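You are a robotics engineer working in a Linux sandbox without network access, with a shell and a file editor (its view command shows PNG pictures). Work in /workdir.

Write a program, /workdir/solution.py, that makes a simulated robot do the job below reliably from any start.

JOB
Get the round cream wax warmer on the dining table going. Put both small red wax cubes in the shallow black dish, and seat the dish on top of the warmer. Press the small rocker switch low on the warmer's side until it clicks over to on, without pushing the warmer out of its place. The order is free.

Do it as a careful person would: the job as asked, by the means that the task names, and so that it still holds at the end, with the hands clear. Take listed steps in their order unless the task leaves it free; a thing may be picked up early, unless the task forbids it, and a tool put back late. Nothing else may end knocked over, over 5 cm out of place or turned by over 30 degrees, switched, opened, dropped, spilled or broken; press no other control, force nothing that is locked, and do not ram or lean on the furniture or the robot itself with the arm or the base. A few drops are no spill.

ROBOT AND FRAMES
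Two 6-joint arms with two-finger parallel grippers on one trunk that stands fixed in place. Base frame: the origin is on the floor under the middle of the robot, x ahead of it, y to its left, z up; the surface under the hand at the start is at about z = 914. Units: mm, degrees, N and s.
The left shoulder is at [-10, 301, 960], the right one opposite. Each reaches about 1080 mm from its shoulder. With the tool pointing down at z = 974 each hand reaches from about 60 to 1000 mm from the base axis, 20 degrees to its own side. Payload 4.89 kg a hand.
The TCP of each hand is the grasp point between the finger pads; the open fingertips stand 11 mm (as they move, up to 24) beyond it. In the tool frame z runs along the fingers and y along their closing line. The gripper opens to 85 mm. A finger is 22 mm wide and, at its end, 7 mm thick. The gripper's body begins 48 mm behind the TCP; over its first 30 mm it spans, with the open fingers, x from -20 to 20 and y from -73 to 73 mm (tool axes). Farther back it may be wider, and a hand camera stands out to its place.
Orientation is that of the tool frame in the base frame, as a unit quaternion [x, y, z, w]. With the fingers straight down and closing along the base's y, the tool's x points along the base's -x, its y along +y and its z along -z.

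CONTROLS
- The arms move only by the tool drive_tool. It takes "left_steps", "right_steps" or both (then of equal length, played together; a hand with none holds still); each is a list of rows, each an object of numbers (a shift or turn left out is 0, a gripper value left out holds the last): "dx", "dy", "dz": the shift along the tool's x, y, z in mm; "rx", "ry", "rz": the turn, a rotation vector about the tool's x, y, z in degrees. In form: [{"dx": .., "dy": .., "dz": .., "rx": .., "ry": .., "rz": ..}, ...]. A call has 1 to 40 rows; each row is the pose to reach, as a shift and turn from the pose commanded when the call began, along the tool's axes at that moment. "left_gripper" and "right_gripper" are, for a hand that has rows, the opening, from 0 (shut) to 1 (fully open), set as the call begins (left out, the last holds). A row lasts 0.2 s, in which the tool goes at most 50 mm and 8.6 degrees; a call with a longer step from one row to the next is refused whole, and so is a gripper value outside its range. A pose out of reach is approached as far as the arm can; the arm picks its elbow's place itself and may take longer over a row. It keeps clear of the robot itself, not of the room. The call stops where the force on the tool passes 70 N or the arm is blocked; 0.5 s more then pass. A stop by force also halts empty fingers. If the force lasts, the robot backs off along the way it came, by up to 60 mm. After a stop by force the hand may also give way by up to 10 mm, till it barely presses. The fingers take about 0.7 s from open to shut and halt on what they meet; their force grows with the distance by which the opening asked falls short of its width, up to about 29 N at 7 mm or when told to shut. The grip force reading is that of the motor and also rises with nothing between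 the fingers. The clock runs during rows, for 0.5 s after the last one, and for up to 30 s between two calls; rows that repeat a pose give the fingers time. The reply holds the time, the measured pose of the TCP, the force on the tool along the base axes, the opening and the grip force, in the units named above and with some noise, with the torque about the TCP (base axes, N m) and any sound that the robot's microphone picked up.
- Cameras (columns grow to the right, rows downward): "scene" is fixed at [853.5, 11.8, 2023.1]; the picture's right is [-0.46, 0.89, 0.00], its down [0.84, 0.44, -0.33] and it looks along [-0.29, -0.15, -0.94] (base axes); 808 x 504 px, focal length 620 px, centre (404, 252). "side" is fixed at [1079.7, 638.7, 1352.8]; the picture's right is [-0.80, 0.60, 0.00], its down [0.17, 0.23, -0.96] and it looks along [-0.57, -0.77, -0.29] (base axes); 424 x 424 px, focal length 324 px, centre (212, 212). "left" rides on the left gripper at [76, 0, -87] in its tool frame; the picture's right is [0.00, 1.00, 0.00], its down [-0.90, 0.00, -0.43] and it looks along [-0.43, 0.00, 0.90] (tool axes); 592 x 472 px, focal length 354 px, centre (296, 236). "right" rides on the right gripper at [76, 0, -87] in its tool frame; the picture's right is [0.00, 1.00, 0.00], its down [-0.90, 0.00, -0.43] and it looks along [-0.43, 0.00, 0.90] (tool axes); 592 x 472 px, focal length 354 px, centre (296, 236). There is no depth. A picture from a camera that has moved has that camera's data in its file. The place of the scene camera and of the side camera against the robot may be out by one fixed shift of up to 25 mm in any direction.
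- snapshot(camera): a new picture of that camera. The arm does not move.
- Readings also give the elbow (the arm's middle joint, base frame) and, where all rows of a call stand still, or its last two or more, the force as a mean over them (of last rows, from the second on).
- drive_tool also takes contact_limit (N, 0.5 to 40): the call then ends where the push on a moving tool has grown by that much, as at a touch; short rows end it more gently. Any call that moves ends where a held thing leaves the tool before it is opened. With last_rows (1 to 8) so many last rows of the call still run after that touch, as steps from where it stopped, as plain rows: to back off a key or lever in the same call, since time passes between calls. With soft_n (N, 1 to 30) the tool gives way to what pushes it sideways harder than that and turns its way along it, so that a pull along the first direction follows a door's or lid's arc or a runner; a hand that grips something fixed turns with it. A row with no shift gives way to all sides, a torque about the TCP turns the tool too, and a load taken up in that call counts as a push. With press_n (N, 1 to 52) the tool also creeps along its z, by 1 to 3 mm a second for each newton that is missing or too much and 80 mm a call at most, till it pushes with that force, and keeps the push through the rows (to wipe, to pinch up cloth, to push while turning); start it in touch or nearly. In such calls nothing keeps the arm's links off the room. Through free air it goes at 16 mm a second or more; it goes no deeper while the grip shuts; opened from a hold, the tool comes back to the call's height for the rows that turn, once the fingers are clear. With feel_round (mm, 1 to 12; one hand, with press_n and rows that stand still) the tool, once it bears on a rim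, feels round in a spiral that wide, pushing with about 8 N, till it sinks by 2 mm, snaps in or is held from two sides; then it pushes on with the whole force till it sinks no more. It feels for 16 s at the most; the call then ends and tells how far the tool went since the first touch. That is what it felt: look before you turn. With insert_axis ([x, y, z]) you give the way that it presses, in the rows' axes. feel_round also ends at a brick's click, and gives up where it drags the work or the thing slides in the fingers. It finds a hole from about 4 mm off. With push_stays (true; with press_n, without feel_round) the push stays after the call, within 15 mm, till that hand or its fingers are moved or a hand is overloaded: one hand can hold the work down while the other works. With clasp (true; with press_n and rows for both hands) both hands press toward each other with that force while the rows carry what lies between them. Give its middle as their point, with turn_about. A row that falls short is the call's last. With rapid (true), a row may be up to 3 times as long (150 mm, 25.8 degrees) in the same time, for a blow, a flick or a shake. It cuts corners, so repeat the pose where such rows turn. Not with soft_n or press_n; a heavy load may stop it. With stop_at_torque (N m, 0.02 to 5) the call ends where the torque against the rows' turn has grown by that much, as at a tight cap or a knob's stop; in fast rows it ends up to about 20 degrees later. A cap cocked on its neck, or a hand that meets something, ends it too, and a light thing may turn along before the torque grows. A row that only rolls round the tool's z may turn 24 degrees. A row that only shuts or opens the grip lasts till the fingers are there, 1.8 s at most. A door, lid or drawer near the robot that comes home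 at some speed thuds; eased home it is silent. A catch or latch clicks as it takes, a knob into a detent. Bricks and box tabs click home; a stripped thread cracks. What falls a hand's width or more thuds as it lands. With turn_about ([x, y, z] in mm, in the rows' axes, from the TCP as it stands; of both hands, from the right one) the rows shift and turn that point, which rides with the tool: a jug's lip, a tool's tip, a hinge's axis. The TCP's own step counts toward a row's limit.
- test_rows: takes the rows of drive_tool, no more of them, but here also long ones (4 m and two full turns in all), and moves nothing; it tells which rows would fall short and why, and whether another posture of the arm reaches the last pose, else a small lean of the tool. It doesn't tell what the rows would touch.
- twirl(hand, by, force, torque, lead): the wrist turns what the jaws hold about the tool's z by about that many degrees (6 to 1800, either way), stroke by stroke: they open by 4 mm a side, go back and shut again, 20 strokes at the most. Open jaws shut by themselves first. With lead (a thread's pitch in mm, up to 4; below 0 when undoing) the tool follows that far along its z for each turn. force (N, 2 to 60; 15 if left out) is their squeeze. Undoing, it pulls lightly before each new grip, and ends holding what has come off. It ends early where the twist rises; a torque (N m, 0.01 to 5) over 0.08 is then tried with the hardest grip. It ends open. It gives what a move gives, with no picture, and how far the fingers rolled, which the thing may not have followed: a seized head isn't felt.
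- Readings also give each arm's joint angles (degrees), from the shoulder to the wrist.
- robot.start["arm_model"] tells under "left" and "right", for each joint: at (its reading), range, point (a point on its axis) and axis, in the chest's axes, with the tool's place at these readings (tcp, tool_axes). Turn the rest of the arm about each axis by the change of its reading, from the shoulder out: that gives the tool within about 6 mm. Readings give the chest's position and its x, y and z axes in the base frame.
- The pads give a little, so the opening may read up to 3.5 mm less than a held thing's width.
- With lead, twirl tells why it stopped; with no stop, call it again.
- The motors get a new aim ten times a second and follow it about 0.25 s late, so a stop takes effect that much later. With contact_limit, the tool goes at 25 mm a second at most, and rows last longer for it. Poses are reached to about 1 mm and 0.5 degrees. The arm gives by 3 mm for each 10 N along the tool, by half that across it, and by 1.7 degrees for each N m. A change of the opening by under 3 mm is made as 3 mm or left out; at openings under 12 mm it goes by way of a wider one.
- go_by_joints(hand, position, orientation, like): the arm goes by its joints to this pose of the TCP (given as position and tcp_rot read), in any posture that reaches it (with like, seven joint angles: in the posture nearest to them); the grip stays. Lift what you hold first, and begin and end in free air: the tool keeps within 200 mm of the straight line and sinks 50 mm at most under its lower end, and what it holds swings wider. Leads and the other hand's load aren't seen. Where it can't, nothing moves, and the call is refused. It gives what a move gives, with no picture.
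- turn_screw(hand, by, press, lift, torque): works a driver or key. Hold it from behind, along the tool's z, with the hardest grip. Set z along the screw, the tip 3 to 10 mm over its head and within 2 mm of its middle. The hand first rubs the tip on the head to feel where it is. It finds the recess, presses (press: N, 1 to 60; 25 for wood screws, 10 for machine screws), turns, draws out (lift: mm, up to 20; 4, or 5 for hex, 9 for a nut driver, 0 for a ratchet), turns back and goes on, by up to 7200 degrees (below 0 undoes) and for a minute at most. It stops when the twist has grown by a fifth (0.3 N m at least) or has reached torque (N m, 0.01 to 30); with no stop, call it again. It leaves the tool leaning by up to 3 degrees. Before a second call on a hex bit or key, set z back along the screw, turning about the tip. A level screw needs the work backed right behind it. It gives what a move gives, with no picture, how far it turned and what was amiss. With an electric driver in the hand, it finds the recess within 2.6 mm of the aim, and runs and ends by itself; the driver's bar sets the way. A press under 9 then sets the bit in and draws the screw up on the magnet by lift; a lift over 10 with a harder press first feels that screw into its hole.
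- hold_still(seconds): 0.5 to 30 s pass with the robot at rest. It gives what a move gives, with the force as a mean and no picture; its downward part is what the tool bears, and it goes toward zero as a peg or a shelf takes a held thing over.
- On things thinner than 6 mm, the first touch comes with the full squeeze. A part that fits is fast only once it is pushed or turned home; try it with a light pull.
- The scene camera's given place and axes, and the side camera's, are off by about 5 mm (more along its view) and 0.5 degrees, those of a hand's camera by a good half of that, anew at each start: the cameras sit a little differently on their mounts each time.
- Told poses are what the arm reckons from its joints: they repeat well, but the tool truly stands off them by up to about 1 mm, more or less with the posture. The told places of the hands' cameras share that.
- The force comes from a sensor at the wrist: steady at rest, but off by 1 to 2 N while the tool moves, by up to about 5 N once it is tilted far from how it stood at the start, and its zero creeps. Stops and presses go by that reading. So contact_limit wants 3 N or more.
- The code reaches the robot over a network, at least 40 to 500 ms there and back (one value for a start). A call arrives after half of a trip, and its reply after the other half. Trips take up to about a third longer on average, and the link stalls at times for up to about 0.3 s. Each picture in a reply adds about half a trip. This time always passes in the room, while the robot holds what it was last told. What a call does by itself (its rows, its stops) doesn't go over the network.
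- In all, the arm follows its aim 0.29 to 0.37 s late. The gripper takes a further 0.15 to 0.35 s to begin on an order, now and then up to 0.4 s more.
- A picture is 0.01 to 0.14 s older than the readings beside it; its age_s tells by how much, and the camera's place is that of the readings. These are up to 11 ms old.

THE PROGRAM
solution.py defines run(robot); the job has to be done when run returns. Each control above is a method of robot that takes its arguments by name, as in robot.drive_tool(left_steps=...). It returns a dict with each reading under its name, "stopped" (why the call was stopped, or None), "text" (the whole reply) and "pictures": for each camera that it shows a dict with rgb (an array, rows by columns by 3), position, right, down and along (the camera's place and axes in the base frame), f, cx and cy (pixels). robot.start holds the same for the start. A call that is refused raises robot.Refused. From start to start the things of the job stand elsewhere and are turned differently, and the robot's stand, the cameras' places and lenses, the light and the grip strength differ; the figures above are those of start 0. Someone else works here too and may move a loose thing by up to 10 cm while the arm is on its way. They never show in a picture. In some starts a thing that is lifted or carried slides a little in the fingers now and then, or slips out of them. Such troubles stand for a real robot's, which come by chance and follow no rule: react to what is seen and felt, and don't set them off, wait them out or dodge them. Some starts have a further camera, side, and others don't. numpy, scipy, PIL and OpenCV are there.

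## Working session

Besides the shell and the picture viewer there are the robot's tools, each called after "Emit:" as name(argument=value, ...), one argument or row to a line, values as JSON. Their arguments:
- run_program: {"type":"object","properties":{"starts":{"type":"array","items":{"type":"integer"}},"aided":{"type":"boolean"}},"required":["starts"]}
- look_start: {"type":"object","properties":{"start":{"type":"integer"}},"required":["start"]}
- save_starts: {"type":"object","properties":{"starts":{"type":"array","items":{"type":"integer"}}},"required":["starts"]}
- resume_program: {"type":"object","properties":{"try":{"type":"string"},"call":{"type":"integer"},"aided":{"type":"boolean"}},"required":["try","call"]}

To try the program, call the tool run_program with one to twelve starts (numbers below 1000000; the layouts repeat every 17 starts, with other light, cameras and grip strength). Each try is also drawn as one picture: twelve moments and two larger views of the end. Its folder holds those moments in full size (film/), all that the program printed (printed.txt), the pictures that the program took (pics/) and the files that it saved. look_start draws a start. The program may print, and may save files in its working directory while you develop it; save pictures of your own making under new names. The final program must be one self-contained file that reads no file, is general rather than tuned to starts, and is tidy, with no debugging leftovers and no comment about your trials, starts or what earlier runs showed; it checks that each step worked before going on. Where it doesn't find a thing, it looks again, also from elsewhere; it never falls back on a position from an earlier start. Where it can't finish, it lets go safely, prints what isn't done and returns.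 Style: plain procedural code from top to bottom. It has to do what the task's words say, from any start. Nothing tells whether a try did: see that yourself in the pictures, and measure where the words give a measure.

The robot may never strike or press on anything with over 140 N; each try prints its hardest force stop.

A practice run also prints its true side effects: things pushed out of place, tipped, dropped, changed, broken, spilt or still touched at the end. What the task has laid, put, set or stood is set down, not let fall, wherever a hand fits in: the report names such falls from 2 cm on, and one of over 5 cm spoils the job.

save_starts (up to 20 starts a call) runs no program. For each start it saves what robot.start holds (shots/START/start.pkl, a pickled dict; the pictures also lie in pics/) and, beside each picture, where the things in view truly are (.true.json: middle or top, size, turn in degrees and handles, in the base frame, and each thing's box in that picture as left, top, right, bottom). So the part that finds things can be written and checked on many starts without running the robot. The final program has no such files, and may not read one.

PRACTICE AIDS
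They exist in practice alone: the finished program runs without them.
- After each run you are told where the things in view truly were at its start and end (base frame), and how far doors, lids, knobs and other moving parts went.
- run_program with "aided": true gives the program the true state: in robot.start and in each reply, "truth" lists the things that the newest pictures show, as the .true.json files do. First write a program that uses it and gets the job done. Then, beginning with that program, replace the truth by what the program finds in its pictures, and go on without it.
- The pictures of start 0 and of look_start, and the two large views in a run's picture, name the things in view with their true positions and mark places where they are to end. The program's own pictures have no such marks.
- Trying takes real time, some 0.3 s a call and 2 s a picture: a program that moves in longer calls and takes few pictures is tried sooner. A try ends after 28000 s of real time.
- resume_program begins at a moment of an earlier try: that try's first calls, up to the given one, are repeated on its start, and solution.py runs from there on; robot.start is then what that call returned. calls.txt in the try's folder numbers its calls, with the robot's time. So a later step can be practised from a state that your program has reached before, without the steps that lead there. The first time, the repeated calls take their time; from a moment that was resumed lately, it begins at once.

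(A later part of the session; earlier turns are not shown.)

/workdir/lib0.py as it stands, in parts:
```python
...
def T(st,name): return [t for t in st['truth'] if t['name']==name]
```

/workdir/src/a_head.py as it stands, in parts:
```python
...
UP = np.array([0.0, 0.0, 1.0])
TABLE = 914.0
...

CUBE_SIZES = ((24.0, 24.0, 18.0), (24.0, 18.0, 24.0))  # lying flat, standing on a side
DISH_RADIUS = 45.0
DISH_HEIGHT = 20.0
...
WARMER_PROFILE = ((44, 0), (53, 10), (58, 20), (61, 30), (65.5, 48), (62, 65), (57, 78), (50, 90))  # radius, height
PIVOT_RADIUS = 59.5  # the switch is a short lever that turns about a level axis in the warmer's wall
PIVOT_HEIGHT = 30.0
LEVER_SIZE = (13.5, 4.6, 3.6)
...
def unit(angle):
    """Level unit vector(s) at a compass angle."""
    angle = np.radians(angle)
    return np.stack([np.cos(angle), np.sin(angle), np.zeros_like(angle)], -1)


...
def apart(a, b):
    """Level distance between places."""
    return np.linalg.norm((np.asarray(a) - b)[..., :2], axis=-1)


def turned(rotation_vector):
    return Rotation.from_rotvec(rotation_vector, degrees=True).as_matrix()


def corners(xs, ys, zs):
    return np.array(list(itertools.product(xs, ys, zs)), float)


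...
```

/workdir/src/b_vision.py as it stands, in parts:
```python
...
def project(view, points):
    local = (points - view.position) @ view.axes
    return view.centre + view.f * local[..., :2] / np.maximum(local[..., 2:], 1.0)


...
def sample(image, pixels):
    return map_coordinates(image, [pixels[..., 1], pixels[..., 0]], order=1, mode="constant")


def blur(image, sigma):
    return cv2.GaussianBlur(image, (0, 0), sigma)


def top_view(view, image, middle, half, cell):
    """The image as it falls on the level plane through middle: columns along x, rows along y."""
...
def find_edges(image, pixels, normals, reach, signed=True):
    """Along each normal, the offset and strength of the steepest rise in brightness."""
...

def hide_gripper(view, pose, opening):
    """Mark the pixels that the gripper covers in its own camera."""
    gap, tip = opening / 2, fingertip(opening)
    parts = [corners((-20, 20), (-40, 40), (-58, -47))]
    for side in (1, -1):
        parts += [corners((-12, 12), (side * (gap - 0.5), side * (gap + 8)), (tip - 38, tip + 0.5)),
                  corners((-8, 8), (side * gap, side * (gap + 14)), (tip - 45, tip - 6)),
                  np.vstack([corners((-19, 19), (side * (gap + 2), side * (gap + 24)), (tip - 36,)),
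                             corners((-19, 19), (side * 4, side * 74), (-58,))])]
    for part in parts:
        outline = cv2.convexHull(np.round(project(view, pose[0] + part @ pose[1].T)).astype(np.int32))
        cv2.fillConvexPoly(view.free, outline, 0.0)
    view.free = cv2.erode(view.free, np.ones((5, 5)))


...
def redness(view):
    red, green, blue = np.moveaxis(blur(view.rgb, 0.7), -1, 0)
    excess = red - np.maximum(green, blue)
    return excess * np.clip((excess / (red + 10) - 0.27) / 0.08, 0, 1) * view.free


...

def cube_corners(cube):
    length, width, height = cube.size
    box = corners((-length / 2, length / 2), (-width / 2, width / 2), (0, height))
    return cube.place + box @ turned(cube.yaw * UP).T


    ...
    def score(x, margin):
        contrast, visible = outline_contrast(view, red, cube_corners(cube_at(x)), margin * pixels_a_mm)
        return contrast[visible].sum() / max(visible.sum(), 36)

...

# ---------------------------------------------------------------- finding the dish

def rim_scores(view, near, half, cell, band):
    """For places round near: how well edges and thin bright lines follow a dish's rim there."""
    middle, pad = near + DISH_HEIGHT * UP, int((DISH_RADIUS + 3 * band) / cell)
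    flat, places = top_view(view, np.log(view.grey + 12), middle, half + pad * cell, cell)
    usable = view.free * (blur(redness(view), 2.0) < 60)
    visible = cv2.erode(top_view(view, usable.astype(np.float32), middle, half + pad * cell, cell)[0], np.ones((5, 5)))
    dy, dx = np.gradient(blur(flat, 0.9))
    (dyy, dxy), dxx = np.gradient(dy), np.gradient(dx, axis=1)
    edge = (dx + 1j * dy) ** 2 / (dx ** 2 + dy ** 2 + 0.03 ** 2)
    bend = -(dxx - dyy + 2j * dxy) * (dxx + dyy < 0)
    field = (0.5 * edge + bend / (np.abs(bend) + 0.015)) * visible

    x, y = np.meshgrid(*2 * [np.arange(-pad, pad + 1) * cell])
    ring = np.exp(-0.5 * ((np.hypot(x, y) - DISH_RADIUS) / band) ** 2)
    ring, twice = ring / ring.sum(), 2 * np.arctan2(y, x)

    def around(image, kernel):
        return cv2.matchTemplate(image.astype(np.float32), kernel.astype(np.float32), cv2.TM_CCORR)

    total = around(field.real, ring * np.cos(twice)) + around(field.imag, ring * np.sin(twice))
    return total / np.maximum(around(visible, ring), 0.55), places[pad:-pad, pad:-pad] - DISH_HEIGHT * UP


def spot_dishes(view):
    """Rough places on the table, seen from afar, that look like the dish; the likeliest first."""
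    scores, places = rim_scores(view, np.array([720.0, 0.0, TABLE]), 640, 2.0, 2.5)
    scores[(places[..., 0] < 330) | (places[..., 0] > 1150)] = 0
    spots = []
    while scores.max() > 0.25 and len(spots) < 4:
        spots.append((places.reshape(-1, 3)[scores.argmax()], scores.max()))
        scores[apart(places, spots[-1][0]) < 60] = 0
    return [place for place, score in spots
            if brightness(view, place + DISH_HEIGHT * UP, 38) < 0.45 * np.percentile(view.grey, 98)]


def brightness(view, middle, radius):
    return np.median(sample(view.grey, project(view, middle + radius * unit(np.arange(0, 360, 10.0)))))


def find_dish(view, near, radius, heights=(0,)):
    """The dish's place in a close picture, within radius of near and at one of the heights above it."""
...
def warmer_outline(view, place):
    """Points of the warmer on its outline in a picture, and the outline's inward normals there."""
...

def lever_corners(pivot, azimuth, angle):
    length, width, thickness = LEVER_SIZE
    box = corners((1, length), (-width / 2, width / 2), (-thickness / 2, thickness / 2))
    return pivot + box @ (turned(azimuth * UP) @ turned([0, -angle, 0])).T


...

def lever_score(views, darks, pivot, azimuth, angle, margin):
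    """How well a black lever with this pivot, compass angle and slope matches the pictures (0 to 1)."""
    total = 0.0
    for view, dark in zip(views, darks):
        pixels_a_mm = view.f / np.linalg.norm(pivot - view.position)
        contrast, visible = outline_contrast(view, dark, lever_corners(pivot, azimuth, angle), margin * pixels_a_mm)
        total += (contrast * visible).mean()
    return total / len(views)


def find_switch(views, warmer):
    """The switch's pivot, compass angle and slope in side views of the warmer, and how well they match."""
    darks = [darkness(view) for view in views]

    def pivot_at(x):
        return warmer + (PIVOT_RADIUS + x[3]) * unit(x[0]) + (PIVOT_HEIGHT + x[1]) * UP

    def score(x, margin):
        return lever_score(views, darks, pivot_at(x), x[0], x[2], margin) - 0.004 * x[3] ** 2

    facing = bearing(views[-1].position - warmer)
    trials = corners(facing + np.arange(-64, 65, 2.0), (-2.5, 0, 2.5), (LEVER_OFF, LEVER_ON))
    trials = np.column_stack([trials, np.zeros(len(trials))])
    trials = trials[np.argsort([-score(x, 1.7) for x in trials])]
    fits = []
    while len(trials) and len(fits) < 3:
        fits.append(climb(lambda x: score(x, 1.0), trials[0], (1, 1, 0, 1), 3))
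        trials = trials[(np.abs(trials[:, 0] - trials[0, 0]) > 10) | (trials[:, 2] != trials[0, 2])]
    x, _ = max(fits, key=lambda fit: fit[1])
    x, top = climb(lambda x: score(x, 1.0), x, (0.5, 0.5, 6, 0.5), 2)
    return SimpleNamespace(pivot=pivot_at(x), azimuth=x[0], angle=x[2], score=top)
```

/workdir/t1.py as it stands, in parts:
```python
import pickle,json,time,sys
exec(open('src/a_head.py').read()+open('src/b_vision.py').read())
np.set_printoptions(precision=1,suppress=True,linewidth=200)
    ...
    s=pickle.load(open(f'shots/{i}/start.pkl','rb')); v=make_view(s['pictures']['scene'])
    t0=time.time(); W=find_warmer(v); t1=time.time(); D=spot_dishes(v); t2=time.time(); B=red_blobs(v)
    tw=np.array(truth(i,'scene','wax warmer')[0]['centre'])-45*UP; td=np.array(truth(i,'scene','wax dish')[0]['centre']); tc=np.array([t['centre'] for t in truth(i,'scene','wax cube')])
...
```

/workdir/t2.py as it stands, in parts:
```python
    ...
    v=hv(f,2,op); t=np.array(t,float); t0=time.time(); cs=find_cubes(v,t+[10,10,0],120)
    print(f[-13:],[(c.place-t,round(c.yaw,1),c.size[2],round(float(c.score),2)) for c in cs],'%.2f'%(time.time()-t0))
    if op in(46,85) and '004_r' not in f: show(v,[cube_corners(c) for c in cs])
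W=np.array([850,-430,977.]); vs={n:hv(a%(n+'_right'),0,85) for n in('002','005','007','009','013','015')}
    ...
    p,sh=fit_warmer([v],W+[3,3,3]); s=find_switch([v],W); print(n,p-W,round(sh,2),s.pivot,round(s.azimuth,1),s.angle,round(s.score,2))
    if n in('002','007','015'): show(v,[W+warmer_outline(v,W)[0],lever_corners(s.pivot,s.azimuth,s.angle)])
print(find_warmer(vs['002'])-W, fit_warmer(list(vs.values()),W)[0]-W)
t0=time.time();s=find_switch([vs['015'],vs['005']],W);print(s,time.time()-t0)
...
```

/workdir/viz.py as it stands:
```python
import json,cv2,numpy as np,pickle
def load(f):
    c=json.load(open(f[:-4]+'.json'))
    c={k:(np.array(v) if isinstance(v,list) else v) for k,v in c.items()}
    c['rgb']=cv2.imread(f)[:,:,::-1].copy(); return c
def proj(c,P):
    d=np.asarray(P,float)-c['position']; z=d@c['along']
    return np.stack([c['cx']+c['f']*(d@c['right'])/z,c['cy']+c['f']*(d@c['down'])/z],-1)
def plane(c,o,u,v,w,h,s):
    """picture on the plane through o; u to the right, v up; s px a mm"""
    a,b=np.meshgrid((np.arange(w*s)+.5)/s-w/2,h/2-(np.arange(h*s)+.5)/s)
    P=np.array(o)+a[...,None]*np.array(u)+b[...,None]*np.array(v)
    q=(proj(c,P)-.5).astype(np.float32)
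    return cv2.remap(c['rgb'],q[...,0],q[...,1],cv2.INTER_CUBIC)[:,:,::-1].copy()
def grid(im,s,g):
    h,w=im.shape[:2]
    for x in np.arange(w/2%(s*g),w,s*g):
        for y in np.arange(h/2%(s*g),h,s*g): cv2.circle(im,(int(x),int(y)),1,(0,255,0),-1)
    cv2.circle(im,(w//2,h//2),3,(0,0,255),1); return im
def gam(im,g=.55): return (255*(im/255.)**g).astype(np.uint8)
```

View /workdir/pics/a.jpg

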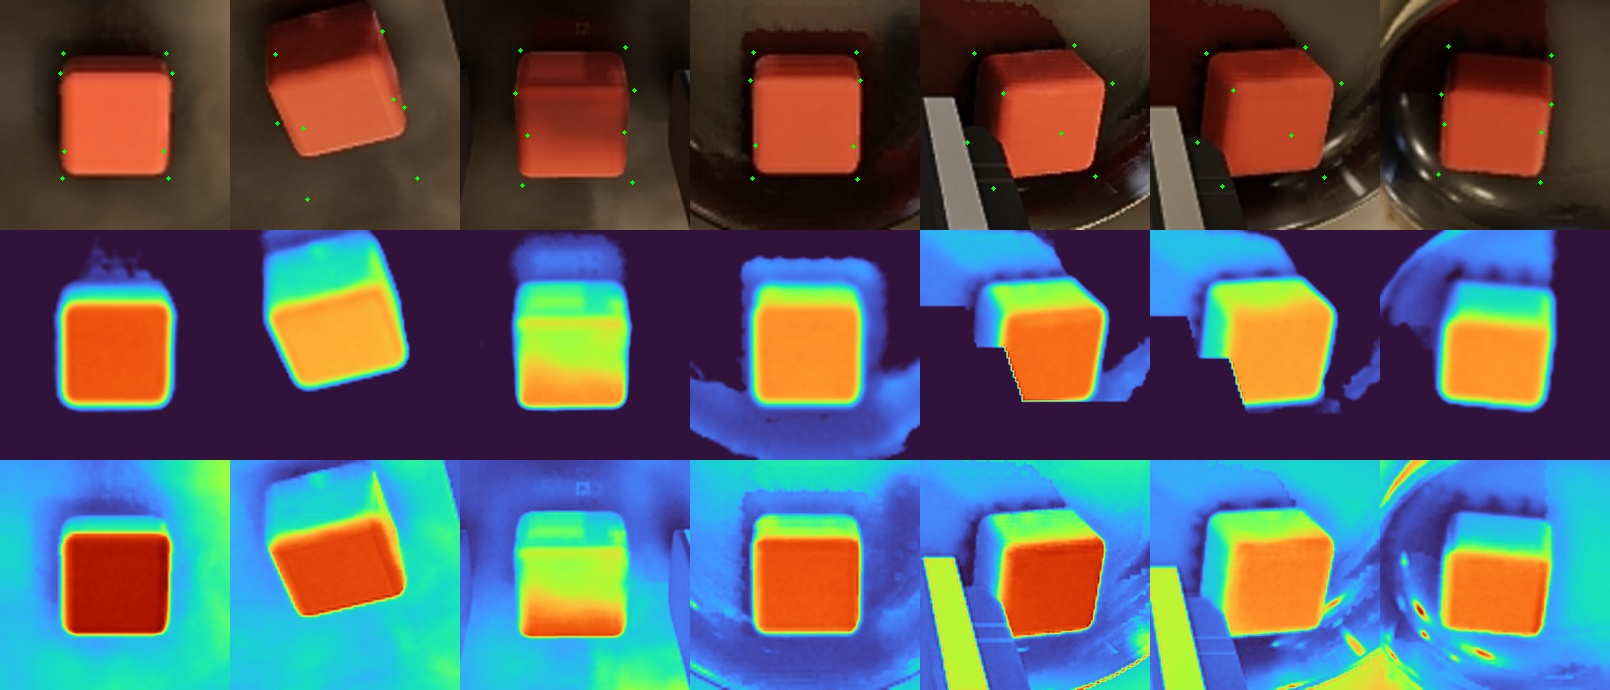

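```bash
cd /workdir; python3 - <<'E'
import re
s=open('src/b_vision.py').read()
def swap(a,b,new):
    global s
    i=s.index(a); j=s.index(b,i); s=s[:i]+new+s[j:]
swap('def hide_gripper','def hide_gripper','''def outline(view, points, count):
    """Points spread evenly along the outline of a convex body in a picture: in space, as pixels,
    and the outline's inward normals there."""
    hull = cv2.convexHull(project(view, points).astype(np.float32), returnPoints=False)[:, 0]
    loop = points[np.append(hull, hull[0])]
    sides = np.diff(project(view, loop), axis=0)
    lengths = np.linalg.norm(sides, axis=1) + 1e-9
    walk = np.append(0, np.cumsum(lengths))
    stops = (np.arange(count) + 0.5) / count * walk[-1]
    spread = np.column_stack([np.interp(stops, walk, axis) for axis in loop.T])
    pixels, k = project(view, spread), np.searchsorted(walk, stops) - 1
    normals = sides[k, ::-1] * [-1, 1] / lengths[k, None]
    return spread, pixels, normals * np.sign(((pixels.mean(0) - pixels) * normals).sum(1, keepdims=True))


def outline_contrast(view, image, points, margin, shifts=np.zeros(3)):
    """How much higher the image is margin mm inside a convex body's outline than outside it;
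    with several shifts of the body, one value for each."""
    _, pixels, inward = outline(view, points, 48)
    middle = points.mean(0)
    pixels = pixels + (project(view, middle + shifts) - project(view, middle))[..., None, :]
    step = inward * margin * view.f / np.linalg.norm(middle - view.position)
    visible = sample(view.free, pixels + step) * sample(view.free, pixels - step) > 0.99
    contrast = (sample(image, pixels + step) - sample(image, pixels - step)) * visible
    return contrast.sum(-1) / np.maximum(visible.sum(-1), 36)


def climb(score, start, steps, rounds):
    """Pattern search for the highest score; the steps halve in each round."""
    best, top = np.array(start, float), score(np.array(start, float))
    for level in range(rounds):
        for _ in range(12):
            trials = [best + sign * step / 2 ** level for step in np.diag(steps) if step.any() for sign in (1, -1)]
            scores = [score(trial) for trial in trials]
            if max(scores) <= top:
                break
            best, top = trials[int(np.argmax(scores))], max(scores)
    return best, top


def ring_kernel(radius, band, cell):
    """Weights on a soft ring, and the compass angle (radians) of each."""
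    pad = int((radius + 3 * band) / cell)
    x, y = np.meshgrid(*2 * [np.arange(-pad, pad + 1) * cell])
    ring = np.exp(-0.5 * ((np.hypot(x, y) - radius) / band) ** 2)
    return ring / ring.sum(), np.arctan2(y, x), pad


def correlate(image, kernel):
    return cv2.matchTemplate(image.astype(np.float32), kernel.astype(np.float32), cv2.TM_CCORR)


def peaks(scores, places, floor, spacing, most):
    """The places of the highest scores, kept spacing apart."""
    scores, found = scores.copy(), []
    while scores.max() > floor and len(found) < most:
        found.append(places.reshape(-1, 3)[scores.argmax()])
        scores[apart(places, found[-1]) < spacing] = floor
    return found


''')
swap('def cube_corners','# ---------------------------------------------------------------- finding the dish','''def cube_corners(place, yaw):
    """The corners of a cube with bevelled edges."""
    half = np.array([CUBE_WIDTH, CUBE_WIDTH, CUBE_HEIGHT]) / 2
    box = np.vstack([corners(*[(-h, h) for h in half - 0.3 - 1.5 * (1 - axis)]) for axis in np.eye(3)])
    return place + half[2] * UP + box @ turned(yaw * UP).T


def fit_cube(view, red, guess):
    """Fit a cube's outline to the red picture, starting from a guess at its place."""
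    shifts = corners(np.arange(-10, 11, 2), np.arange(-10, 11, 2), (0,))
    yaws = np.arange(0, 90, 10)
    scores = np.array([outline_contrast(view, red, cube_corners(guess, yaw), 2.0, shifts) for yaw in yaws])
    k, j = np.unravel_index(scores.argmax(), scores.shape)
    x, _ = climb(lambda x: outline_contrast(view, red, cube_corners(guess + x[:3], x[3]), 1.0),
                 np.append(shifts[j], yaws[k]), (1, 1, 0, 4), 3)
    place = guess + x[:3]
    return SimpleNamespace(place=place, yaw=x[3], score=outline_contrast(view, red, cube_corners(place, x[3]), 2.5))


def find_cubes(view, near, radius):
    """The cubes in a close picture that lie within radius of near and at its height, nearest first."""
    red = redness(view)
    flat, places = top_view(view, red, near + 14 * UP, radius + 20, 1.0)
    filled = blur(flat, 4.0) * (apart(places, near) < radius)
    fits = []
    for guess in peaks(filled, places, max(40, 0.4 * filled.max()), 14, 10):
        level = np.percentile(flat[apart(places, guess) < 30], 92)
        fits.append(fit_cube(view, np.minimum(red / max(level, 70), 0.7) / 0.7, guess - 14 * UP))
    cubes = []
    for cube in sorted(fits, key=lambda cube: -cube.score):
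        if cube.score > 0.5 and all(apart(cube.place, other.place) > 17 for other in cubes):
            cubes.append(cube)
    return sorted(cubes, key=lambda cube: apart(cube.place, near))


''')
swap('def rim_scores','def lever_corners','''def rim_scores(view, near, half, cell, band):
    """For places round near: how well edges and thin bright lines follow a dish's rim there."""
    ring, angle, pad = ring_kernel(DISH_RADIUS, band, cell)
    plane = near + DISH_HEIGHT * UP, half + pad * cell, cell
    flat, places = top_view(view, np.log(view.grey + 12), *plane)
    visible = cv2.erode(top_view(view, view.free * (blur(redness(view), 2.0) < 60), *plane)[0], np.ones((5, 5)))
    dy, dx = np.gradient(blur(flat, 0.9))
    (dyy, dxy), dxx = np.gradient(dy), np.gradient(dx, axis=1)
    edge = (dx + 1j * dy) ** 2 / (dx ** 2 + dy ** 2 + 0.03 ** 2)
    bend = -(dxx - dyy + 2j * dxy) * (dxx + dyy < 0)
    field = (0.5 * edge + bend / (np.abs(bend) + 0.015)) * visible
    total = correlate(field.real, ring * np.cos(2 * angle)) + correlate(field.imag, ring * np.sin(2 * angle))
    return total / np.maximum(correlate(visible, ring), 0.55), places[pad:-pad, pad:-pad] - DISH_HEIGHT * UP


def spot_dishes(view):
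    """Rough places on the table, seen from afar, that look like the dish; the likeliest first."""
    scores, places = rim_scores(view, np.array([720.0, 0.0, TABLE]), 640, 2.0, 2.5)
    scores[(places[..., 0] < 330) | (places[..., 0] > 1150)] = 0

    def merit(place):
        wall, ground = (np.log(12 + sample(view.grey, project(view, place + 15 * UP + r * unit(np.arange(0, 360, 10)))))
                        for r in (38, 60))
        return scores.flat[apart(places, place).argmin()] + np.clip(np.median(ground - wall), -0.3, 0.3)

    return sorted((place for place in peaks(scores, places, 0.3, 60, 8) if merit(place) > 0.5), key=merit)[::-1][:3]


def find_dish(view, near, radius, heights=(0,)):
    """The dish's place in a close picture, within radius of near and at one of the heights above it."""
    best, top = None, 0.6
    for height in heights:
        scores, places = rim_scores(view, near + height * UP, radius, 0.7, 1.0)
        if scores.max() > top:
            best, top = places.reshape(-1, 3)[scores.argmax()], scores.max()
    return best


# ---------------------------------------------------------------- finding the warmer and its switch

def fit_warmer(views, guess, reaches=(9, 5, 3, 2), slack=(60, 60, 60)):
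    """Fit the warmer's outline, bright on dark, to pictures. Gives its place and the share that fits."""
    body = np.vstack([radius * unit(np.arange(0, 360, 3)) + height * UP for radius, height in WARMER_PROFILE])
    place, images = guess, [blur(view.grey, 1.0) for view in views]
    for reach in reaches:
        edges = []
        for view, image in zip(views, images):
            points, pixels, inward = outline(view, place + body, 90)
            span = max(2.0, reach * view.f / np.linalg.norm(place - view.position))
            offsets, strength = find_edges(image, pixels, inward, span)
            good = (strength > 10) & (sample(view.free, pixels - span * inward) * sample(view.free, pixels) > 0.99)
            edges.append((view, points[good] - place, (pixels + offsets[:, None] * inward)[good], inward[good]))

        def misfit(x):
            return np.concatenate([((project(view, x + points) - found) * inward).sum(1)
                                   for view, points, found, inward in edges] + [(x - guess) / slack])

        place = least_squares(misfit, place, loss="cauchy", f_scale=max(1.0, span / 3)).x
    return place, (np.abs(misfit(place)[:-3]) < 1.3).sum() / (90 * len(views))


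def find_warmer(view, near, half):
    """The warmer's place in a picture from above, or None: the pale disc that best fits its outline."""
    ring, angle, pad = ring_kernel(68, 5, 3.0)
    pale = np.minimum(view.rgb[..., 0], view.rgb[..., 1]) * view.free
    best, top = None, 0.4
    for height in (0, -35, 35):
        flat, places = top_view(view, pale / np.percentile(pale, 99), near + (50 + height) * UP, half + 3 * pad, 3.0)
        dy, dx = np.gradient(blur(flat, 1.0))
        weight = -1 / np.sqrt(dx ** 2 + dy ** 2 + 0.03 ** 2)
        scores = correlate(dx * weight, ring * np.cos(angle)) + correlate(dy * weight, ring * np.sin(angle))
        scores *= blur(flat, 7.0)[pad:-pad, pad:-pad] > 0.6
        for guess in peaks(scores, places[pad:-pad, pad:-pad] - 50 * UP, 0.15, 60, 4):
            place, share = fit_warmer([view], guess)
            red, _, blue = (sample(channel, project(view, place + 70 * UP)[None])[0] for channel in view.rgb.T.swapaxes(1, 2))
            if share > top and red > blue and place[0] > 350 and TABLE - 50 < place[2] < TABLE + 180:
                best, top = place, share
    return best


''')
swap('def lever_score','def find_switch','')
s=s.replace('''        return lever_score(views, darks, pivot_at(x), x[0], x[2], margin) - 0.004 * x[3] ** 2''','''        lever = lever_corners(pivot_at(x), x[0], x[2])
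        return np.mean([outline_contrast(*seen, lever, margin) for seen in zip(views, darks)]) - 0.004 * x[3] ** 2''')
s=s.replace('''                  corners((-8, 8), (side * gap, side * (gap + 14)), (tip - 45, tip - 6)),
                  np.vstack([corners((-19, 19), (side * (gap + 2), side * (gap + 24)), (tip - 36,)),
                             corners((-19, 19), (side * 4, side * 74), (-58,))])]''','''                  corners((-8, 8), (side * gap, side * (gap + 13)), (tip - 45, tip - 8)),
                  np.vstack([corners((-19, 19), (side * (gap + 5), side * (gap + 21)), (tip - 40,)),
                             corners((-19, 19), (side * 5, side * 66), (-58,))])]''')
s=s.replace("parts = [corners((-20, 20), (-40, 40), (-58, -47))]","parts = [corners((-17, 17), (-40, 40), (-58, -47))]")
open('src/b_vision.py','w').write(s)
h=open('src/a_head.py').read()
h=h.replace("CUBE_SIZES = ((24.0, 24.0, 18.0), (24.0, 18.0, 24.0))  # lying flat, standing on a side","CUBE_WIDTH = 24.0\nCUBE_HEIGHT = 18.0").replace("PIVOT_HEIGHT = 30.0","PIVOT_HEIGHT = 29.5")
open('src/a_head.py','w').write(h)
t=open('t1.py').read().replace("find_warmer(v)","find_warmer(v,np.array([750.,0,TABLE+50]),700)"); open('t1.py','w').write(t)
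t=open('t2.py').read().replace("c.size[2],","").replace("cube_corners(c)","cube_corners(c.place,c.yaw)").replace("W+warmer_outline(v,W)[0],","").replace("find_warmer(vs['002'])","find_warmer(vs['002'],W+[20,20,25],150)"); open('t2.py','w').write(t)
E
python3 t2.py | tail -19; python3 t1.py $(seq 0 39) | sed 's/red.*\] \([0-9]\)/\1/' | cut -c1-62 | paste - -
```

```text
050_right.png [0.8 0.1 0. ] 0.80 / 0.50 0.06
004_right.png [(array([0.5, 0.5, 0. ]), np.float64(22.0), 0.94)] 0.13
006_right.png [(array([-8.5, -6. ,  0. ]), np.float64(41.0), 0.84)] 0.15
010_right.png [(array([ 0.5, -0.8,  0. ]), np.float64(35.0), 0.92)] 0.08
023_right.png [(array([0.5, 0. , 0. ]), np.float64(21.0), 0.83)] 0.13
025_right.png [(array([0.2, 0.5, 0. ]), np.float64(18.0), 0.77)] 0.10
047_right.png [(array([0.5, 0.8, 0. ]), np.float64(63.0), 0.89)] 0.16
050_right.png [(array([1. , 0.2, 0. ]), np.float64(62.0), 0.84)] 0.12
002 [-1.6  0.2  0.3] 0.98 [ 793.7 -409.4  996.2] 159.9 38.0 0.58
005 [ 3.  -0.8 -2.5] 0.54 [ 793.  -409.6 1005.5] 160.3 -20.0 0.71
007 [23.4 -0.8 -0.8] 0.23 [ 793.8 -409.8 1005.5] 160.2 -20.0 0.71
009 [17.7  0.3  0.4] 0.16 [ 794.3 -409.8 1005.5] 160.1 -20.0 0.79
013 [-70.7  72.3  27.6] 0.04 [ 820.9 -378.7 1002.8] 119.5 20.0 0.74
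015 [-5.4  5.1  3.7] 0.38 [ 793.5 -408.2 1006.5] 158.9 -20.0 0.76
[-1.6  0.2  0.3] [-0.7 -0.1 -1.1]
namespace(pivot=array([ 794.8, -410. , 1005.2]), azimuth=np.float64(160.0714737874323), angle=np.float64(-20.0), score=np.float64(0.7280692615509033)) 0.17959189414978027
namespace(pivot=array([ 893.1, -459.4, 1006. ]), azimuth=np.float64(160.0971406619252), angle=np.float64(20.0), score=np.float64(0.7763027629852295))
[ 950.4 -479.5  977. ] 0.5
[ 949.4 -480.5  977. ] 0.6555555555555556
0 W [ 11.5 -13.2  15.4] 1.00 D [20, 554, 335] 0.79/0.46 0.3 0.	1 W [-8.6  4.   9.7] 1.00 D [6, 395, 600] 0.57/0.47 0.3 0.3 [T
2 W [-6.3  1.2 -3.8] 1.00 D [5, 341] 0.59/0.43 0.3 0.2 [True, 	3 W [-6.1 13.8 -0.9] 1.00 D [10] 0.79/0.38 0.3 0.1 [True, True
4 W [-0.3 -7.5 -3.7] 1.00 D [13, 433] 0.88/0.45 0.3 0.3 [True,	5 W [-11.6   0.6  -7.7] 1.00 D [11] 0.78/0.35 0.3 0.2 [True, T
6 W [ 5.4 -3.1 12.2] 1.00 D [12, 394] 0.62/0.46 0.2 0.3 [True,	7 W [-3.1 -0.2  7.8] 1.00 D [3, 620] 0.57/0.38 0.3 0.3 [True, 
8 W [-12.7   0.2   8.1] 1.00 D [10, 202, 350] 0.77/0.41 0.3 0.	9 W [17.3  7.7 -8.5] 1.00 D [19, 439] 0.68/0.41 0.3 0.2 [True,
10 W [-5.   4.9 14.9] 1.00 D [5, 523, 346] 0.71/0.37 0.3 0.3 [	11 W [-12.9   7.7 -10.6] 1.00 D [9] 0.73/0.44 0.3 0.2 [True, T
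12 W [-3.8  8.4  4.1] 1.00 D [9, 559] 0.75/0.46 0.3 0.2 [True,	13 W [-21.1  22.1  -7.8] 1.00 D [29] 0.63/0.36 0.3 0.3 [True, 
14 W [10.9 13.3  7.7] 1.00 D [10, 531] 0.75/0.45 0.3 0.3 [True	15 W [-3.4 -5.8 -8.4] 1.00 D [6, 499] 0.82/0.38 0.3 0.2 [True,
16 W [-15.2   4.4  -4.6] 1.00 D [14] 0.71/0.39 0.3 0.2 [True, 	17 W [-4.9 12.8 -5.1] 1.00 D [9, 247, 100] 0.78/0.40 0.2 0.3 [
18 W [-9.5 18.   9.4] 1.00 D [19, 618] 0.74/0.40 0.3 0.3 [True	19 W [-0.7  9.   9.2] 1.00 D [3, 328] 0.70/0.47 0.3 0.3 [True,
20 W [-6.   2.4  2.6] 1.00 D [5, 636, 328] 0.81/0.43 0.3 0.3 [	21 W [ 4.6  9.6 -0.9] 1.00 D [11, 400, 459] 0.81/0.45 0.3 0.3 
22 W [16.6 10.9 -7.7] 1.00 D [17, 415, 666] 0.70/0.43 0.3 0.3 	23 W [-6.4 19.9 -0.8] 1.00 D [23, 582, 855] 0.68/0.40 0.3 0.3 
24 W [ 5.4 -2.5 -4. ] 0.98 D [9, 620] 0.73/0.32 0.3 0.2 [True,	25 W [4.6 5.  4.6] 1.00 D [8] 0.79/0.41 0.3 0.3 [True, True]
26 W [-12.9  -8.4   2.1] 1.00 D [16] 0.83/0.39 0.3 0.3 [True, 	27 W [-12.1  -7.9   3.2] 1.00 D [14, 495, 334] 0.74/0.50 0.3 0
28 W [14.8 -4.  -2.8] 1.00 D [17, 582] 0.79/0.38 0.2 0.3 [True	29 W [-17.6   8.7  -3.9] 1.00 D [16, 533] 0.81/0.50 0.3 0.2 [T
30 W [ 4.   7.3 -7.3] 1.00 D [9, 629] 0.75/0.44 0.3 0.3 [True,	31 W [11.5  2.2  6.1] 1.00 D [11, 527] 0.86/0.47 0.3 0.3 [True
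32 W [11.   5.3 -6.6] 0.86 D [22] 0.67/0.47 0.3 0.2 [True, Tru	33 W [0.5 4.3 1.4] 1.00 D [2, 709] 0.58/0.48 0.3 0.3 [True, Tr
34 W [ 8.1 11.5 10.3] 1.00 D [13, 354] 0.83/0.54 0.3 0.3 [True	35 W [-6.8 14.5  8.3] 1.00 D [13, 522] 0.68/0.37 0.3 0.2 [True
36 W [-14.  -15.8 -22.9] 0.90 D [7, 451] 0.70/0.60 0.3 0.2 [Tr	37 W [-0.3  5.3 -5.4] 1.00 D [9, 485] 0.68/0.43 0.3 0.2 [True,
38 W [18.7 -0.3 -5.5] 1.00 D [25, 317, 439] 0.99/0.41 0.3 0.3 	39 W [ 0.1 -3.  10.1] 1.00 D [10, 444, 279] 0.71/0.41 0.3 0.3 
```

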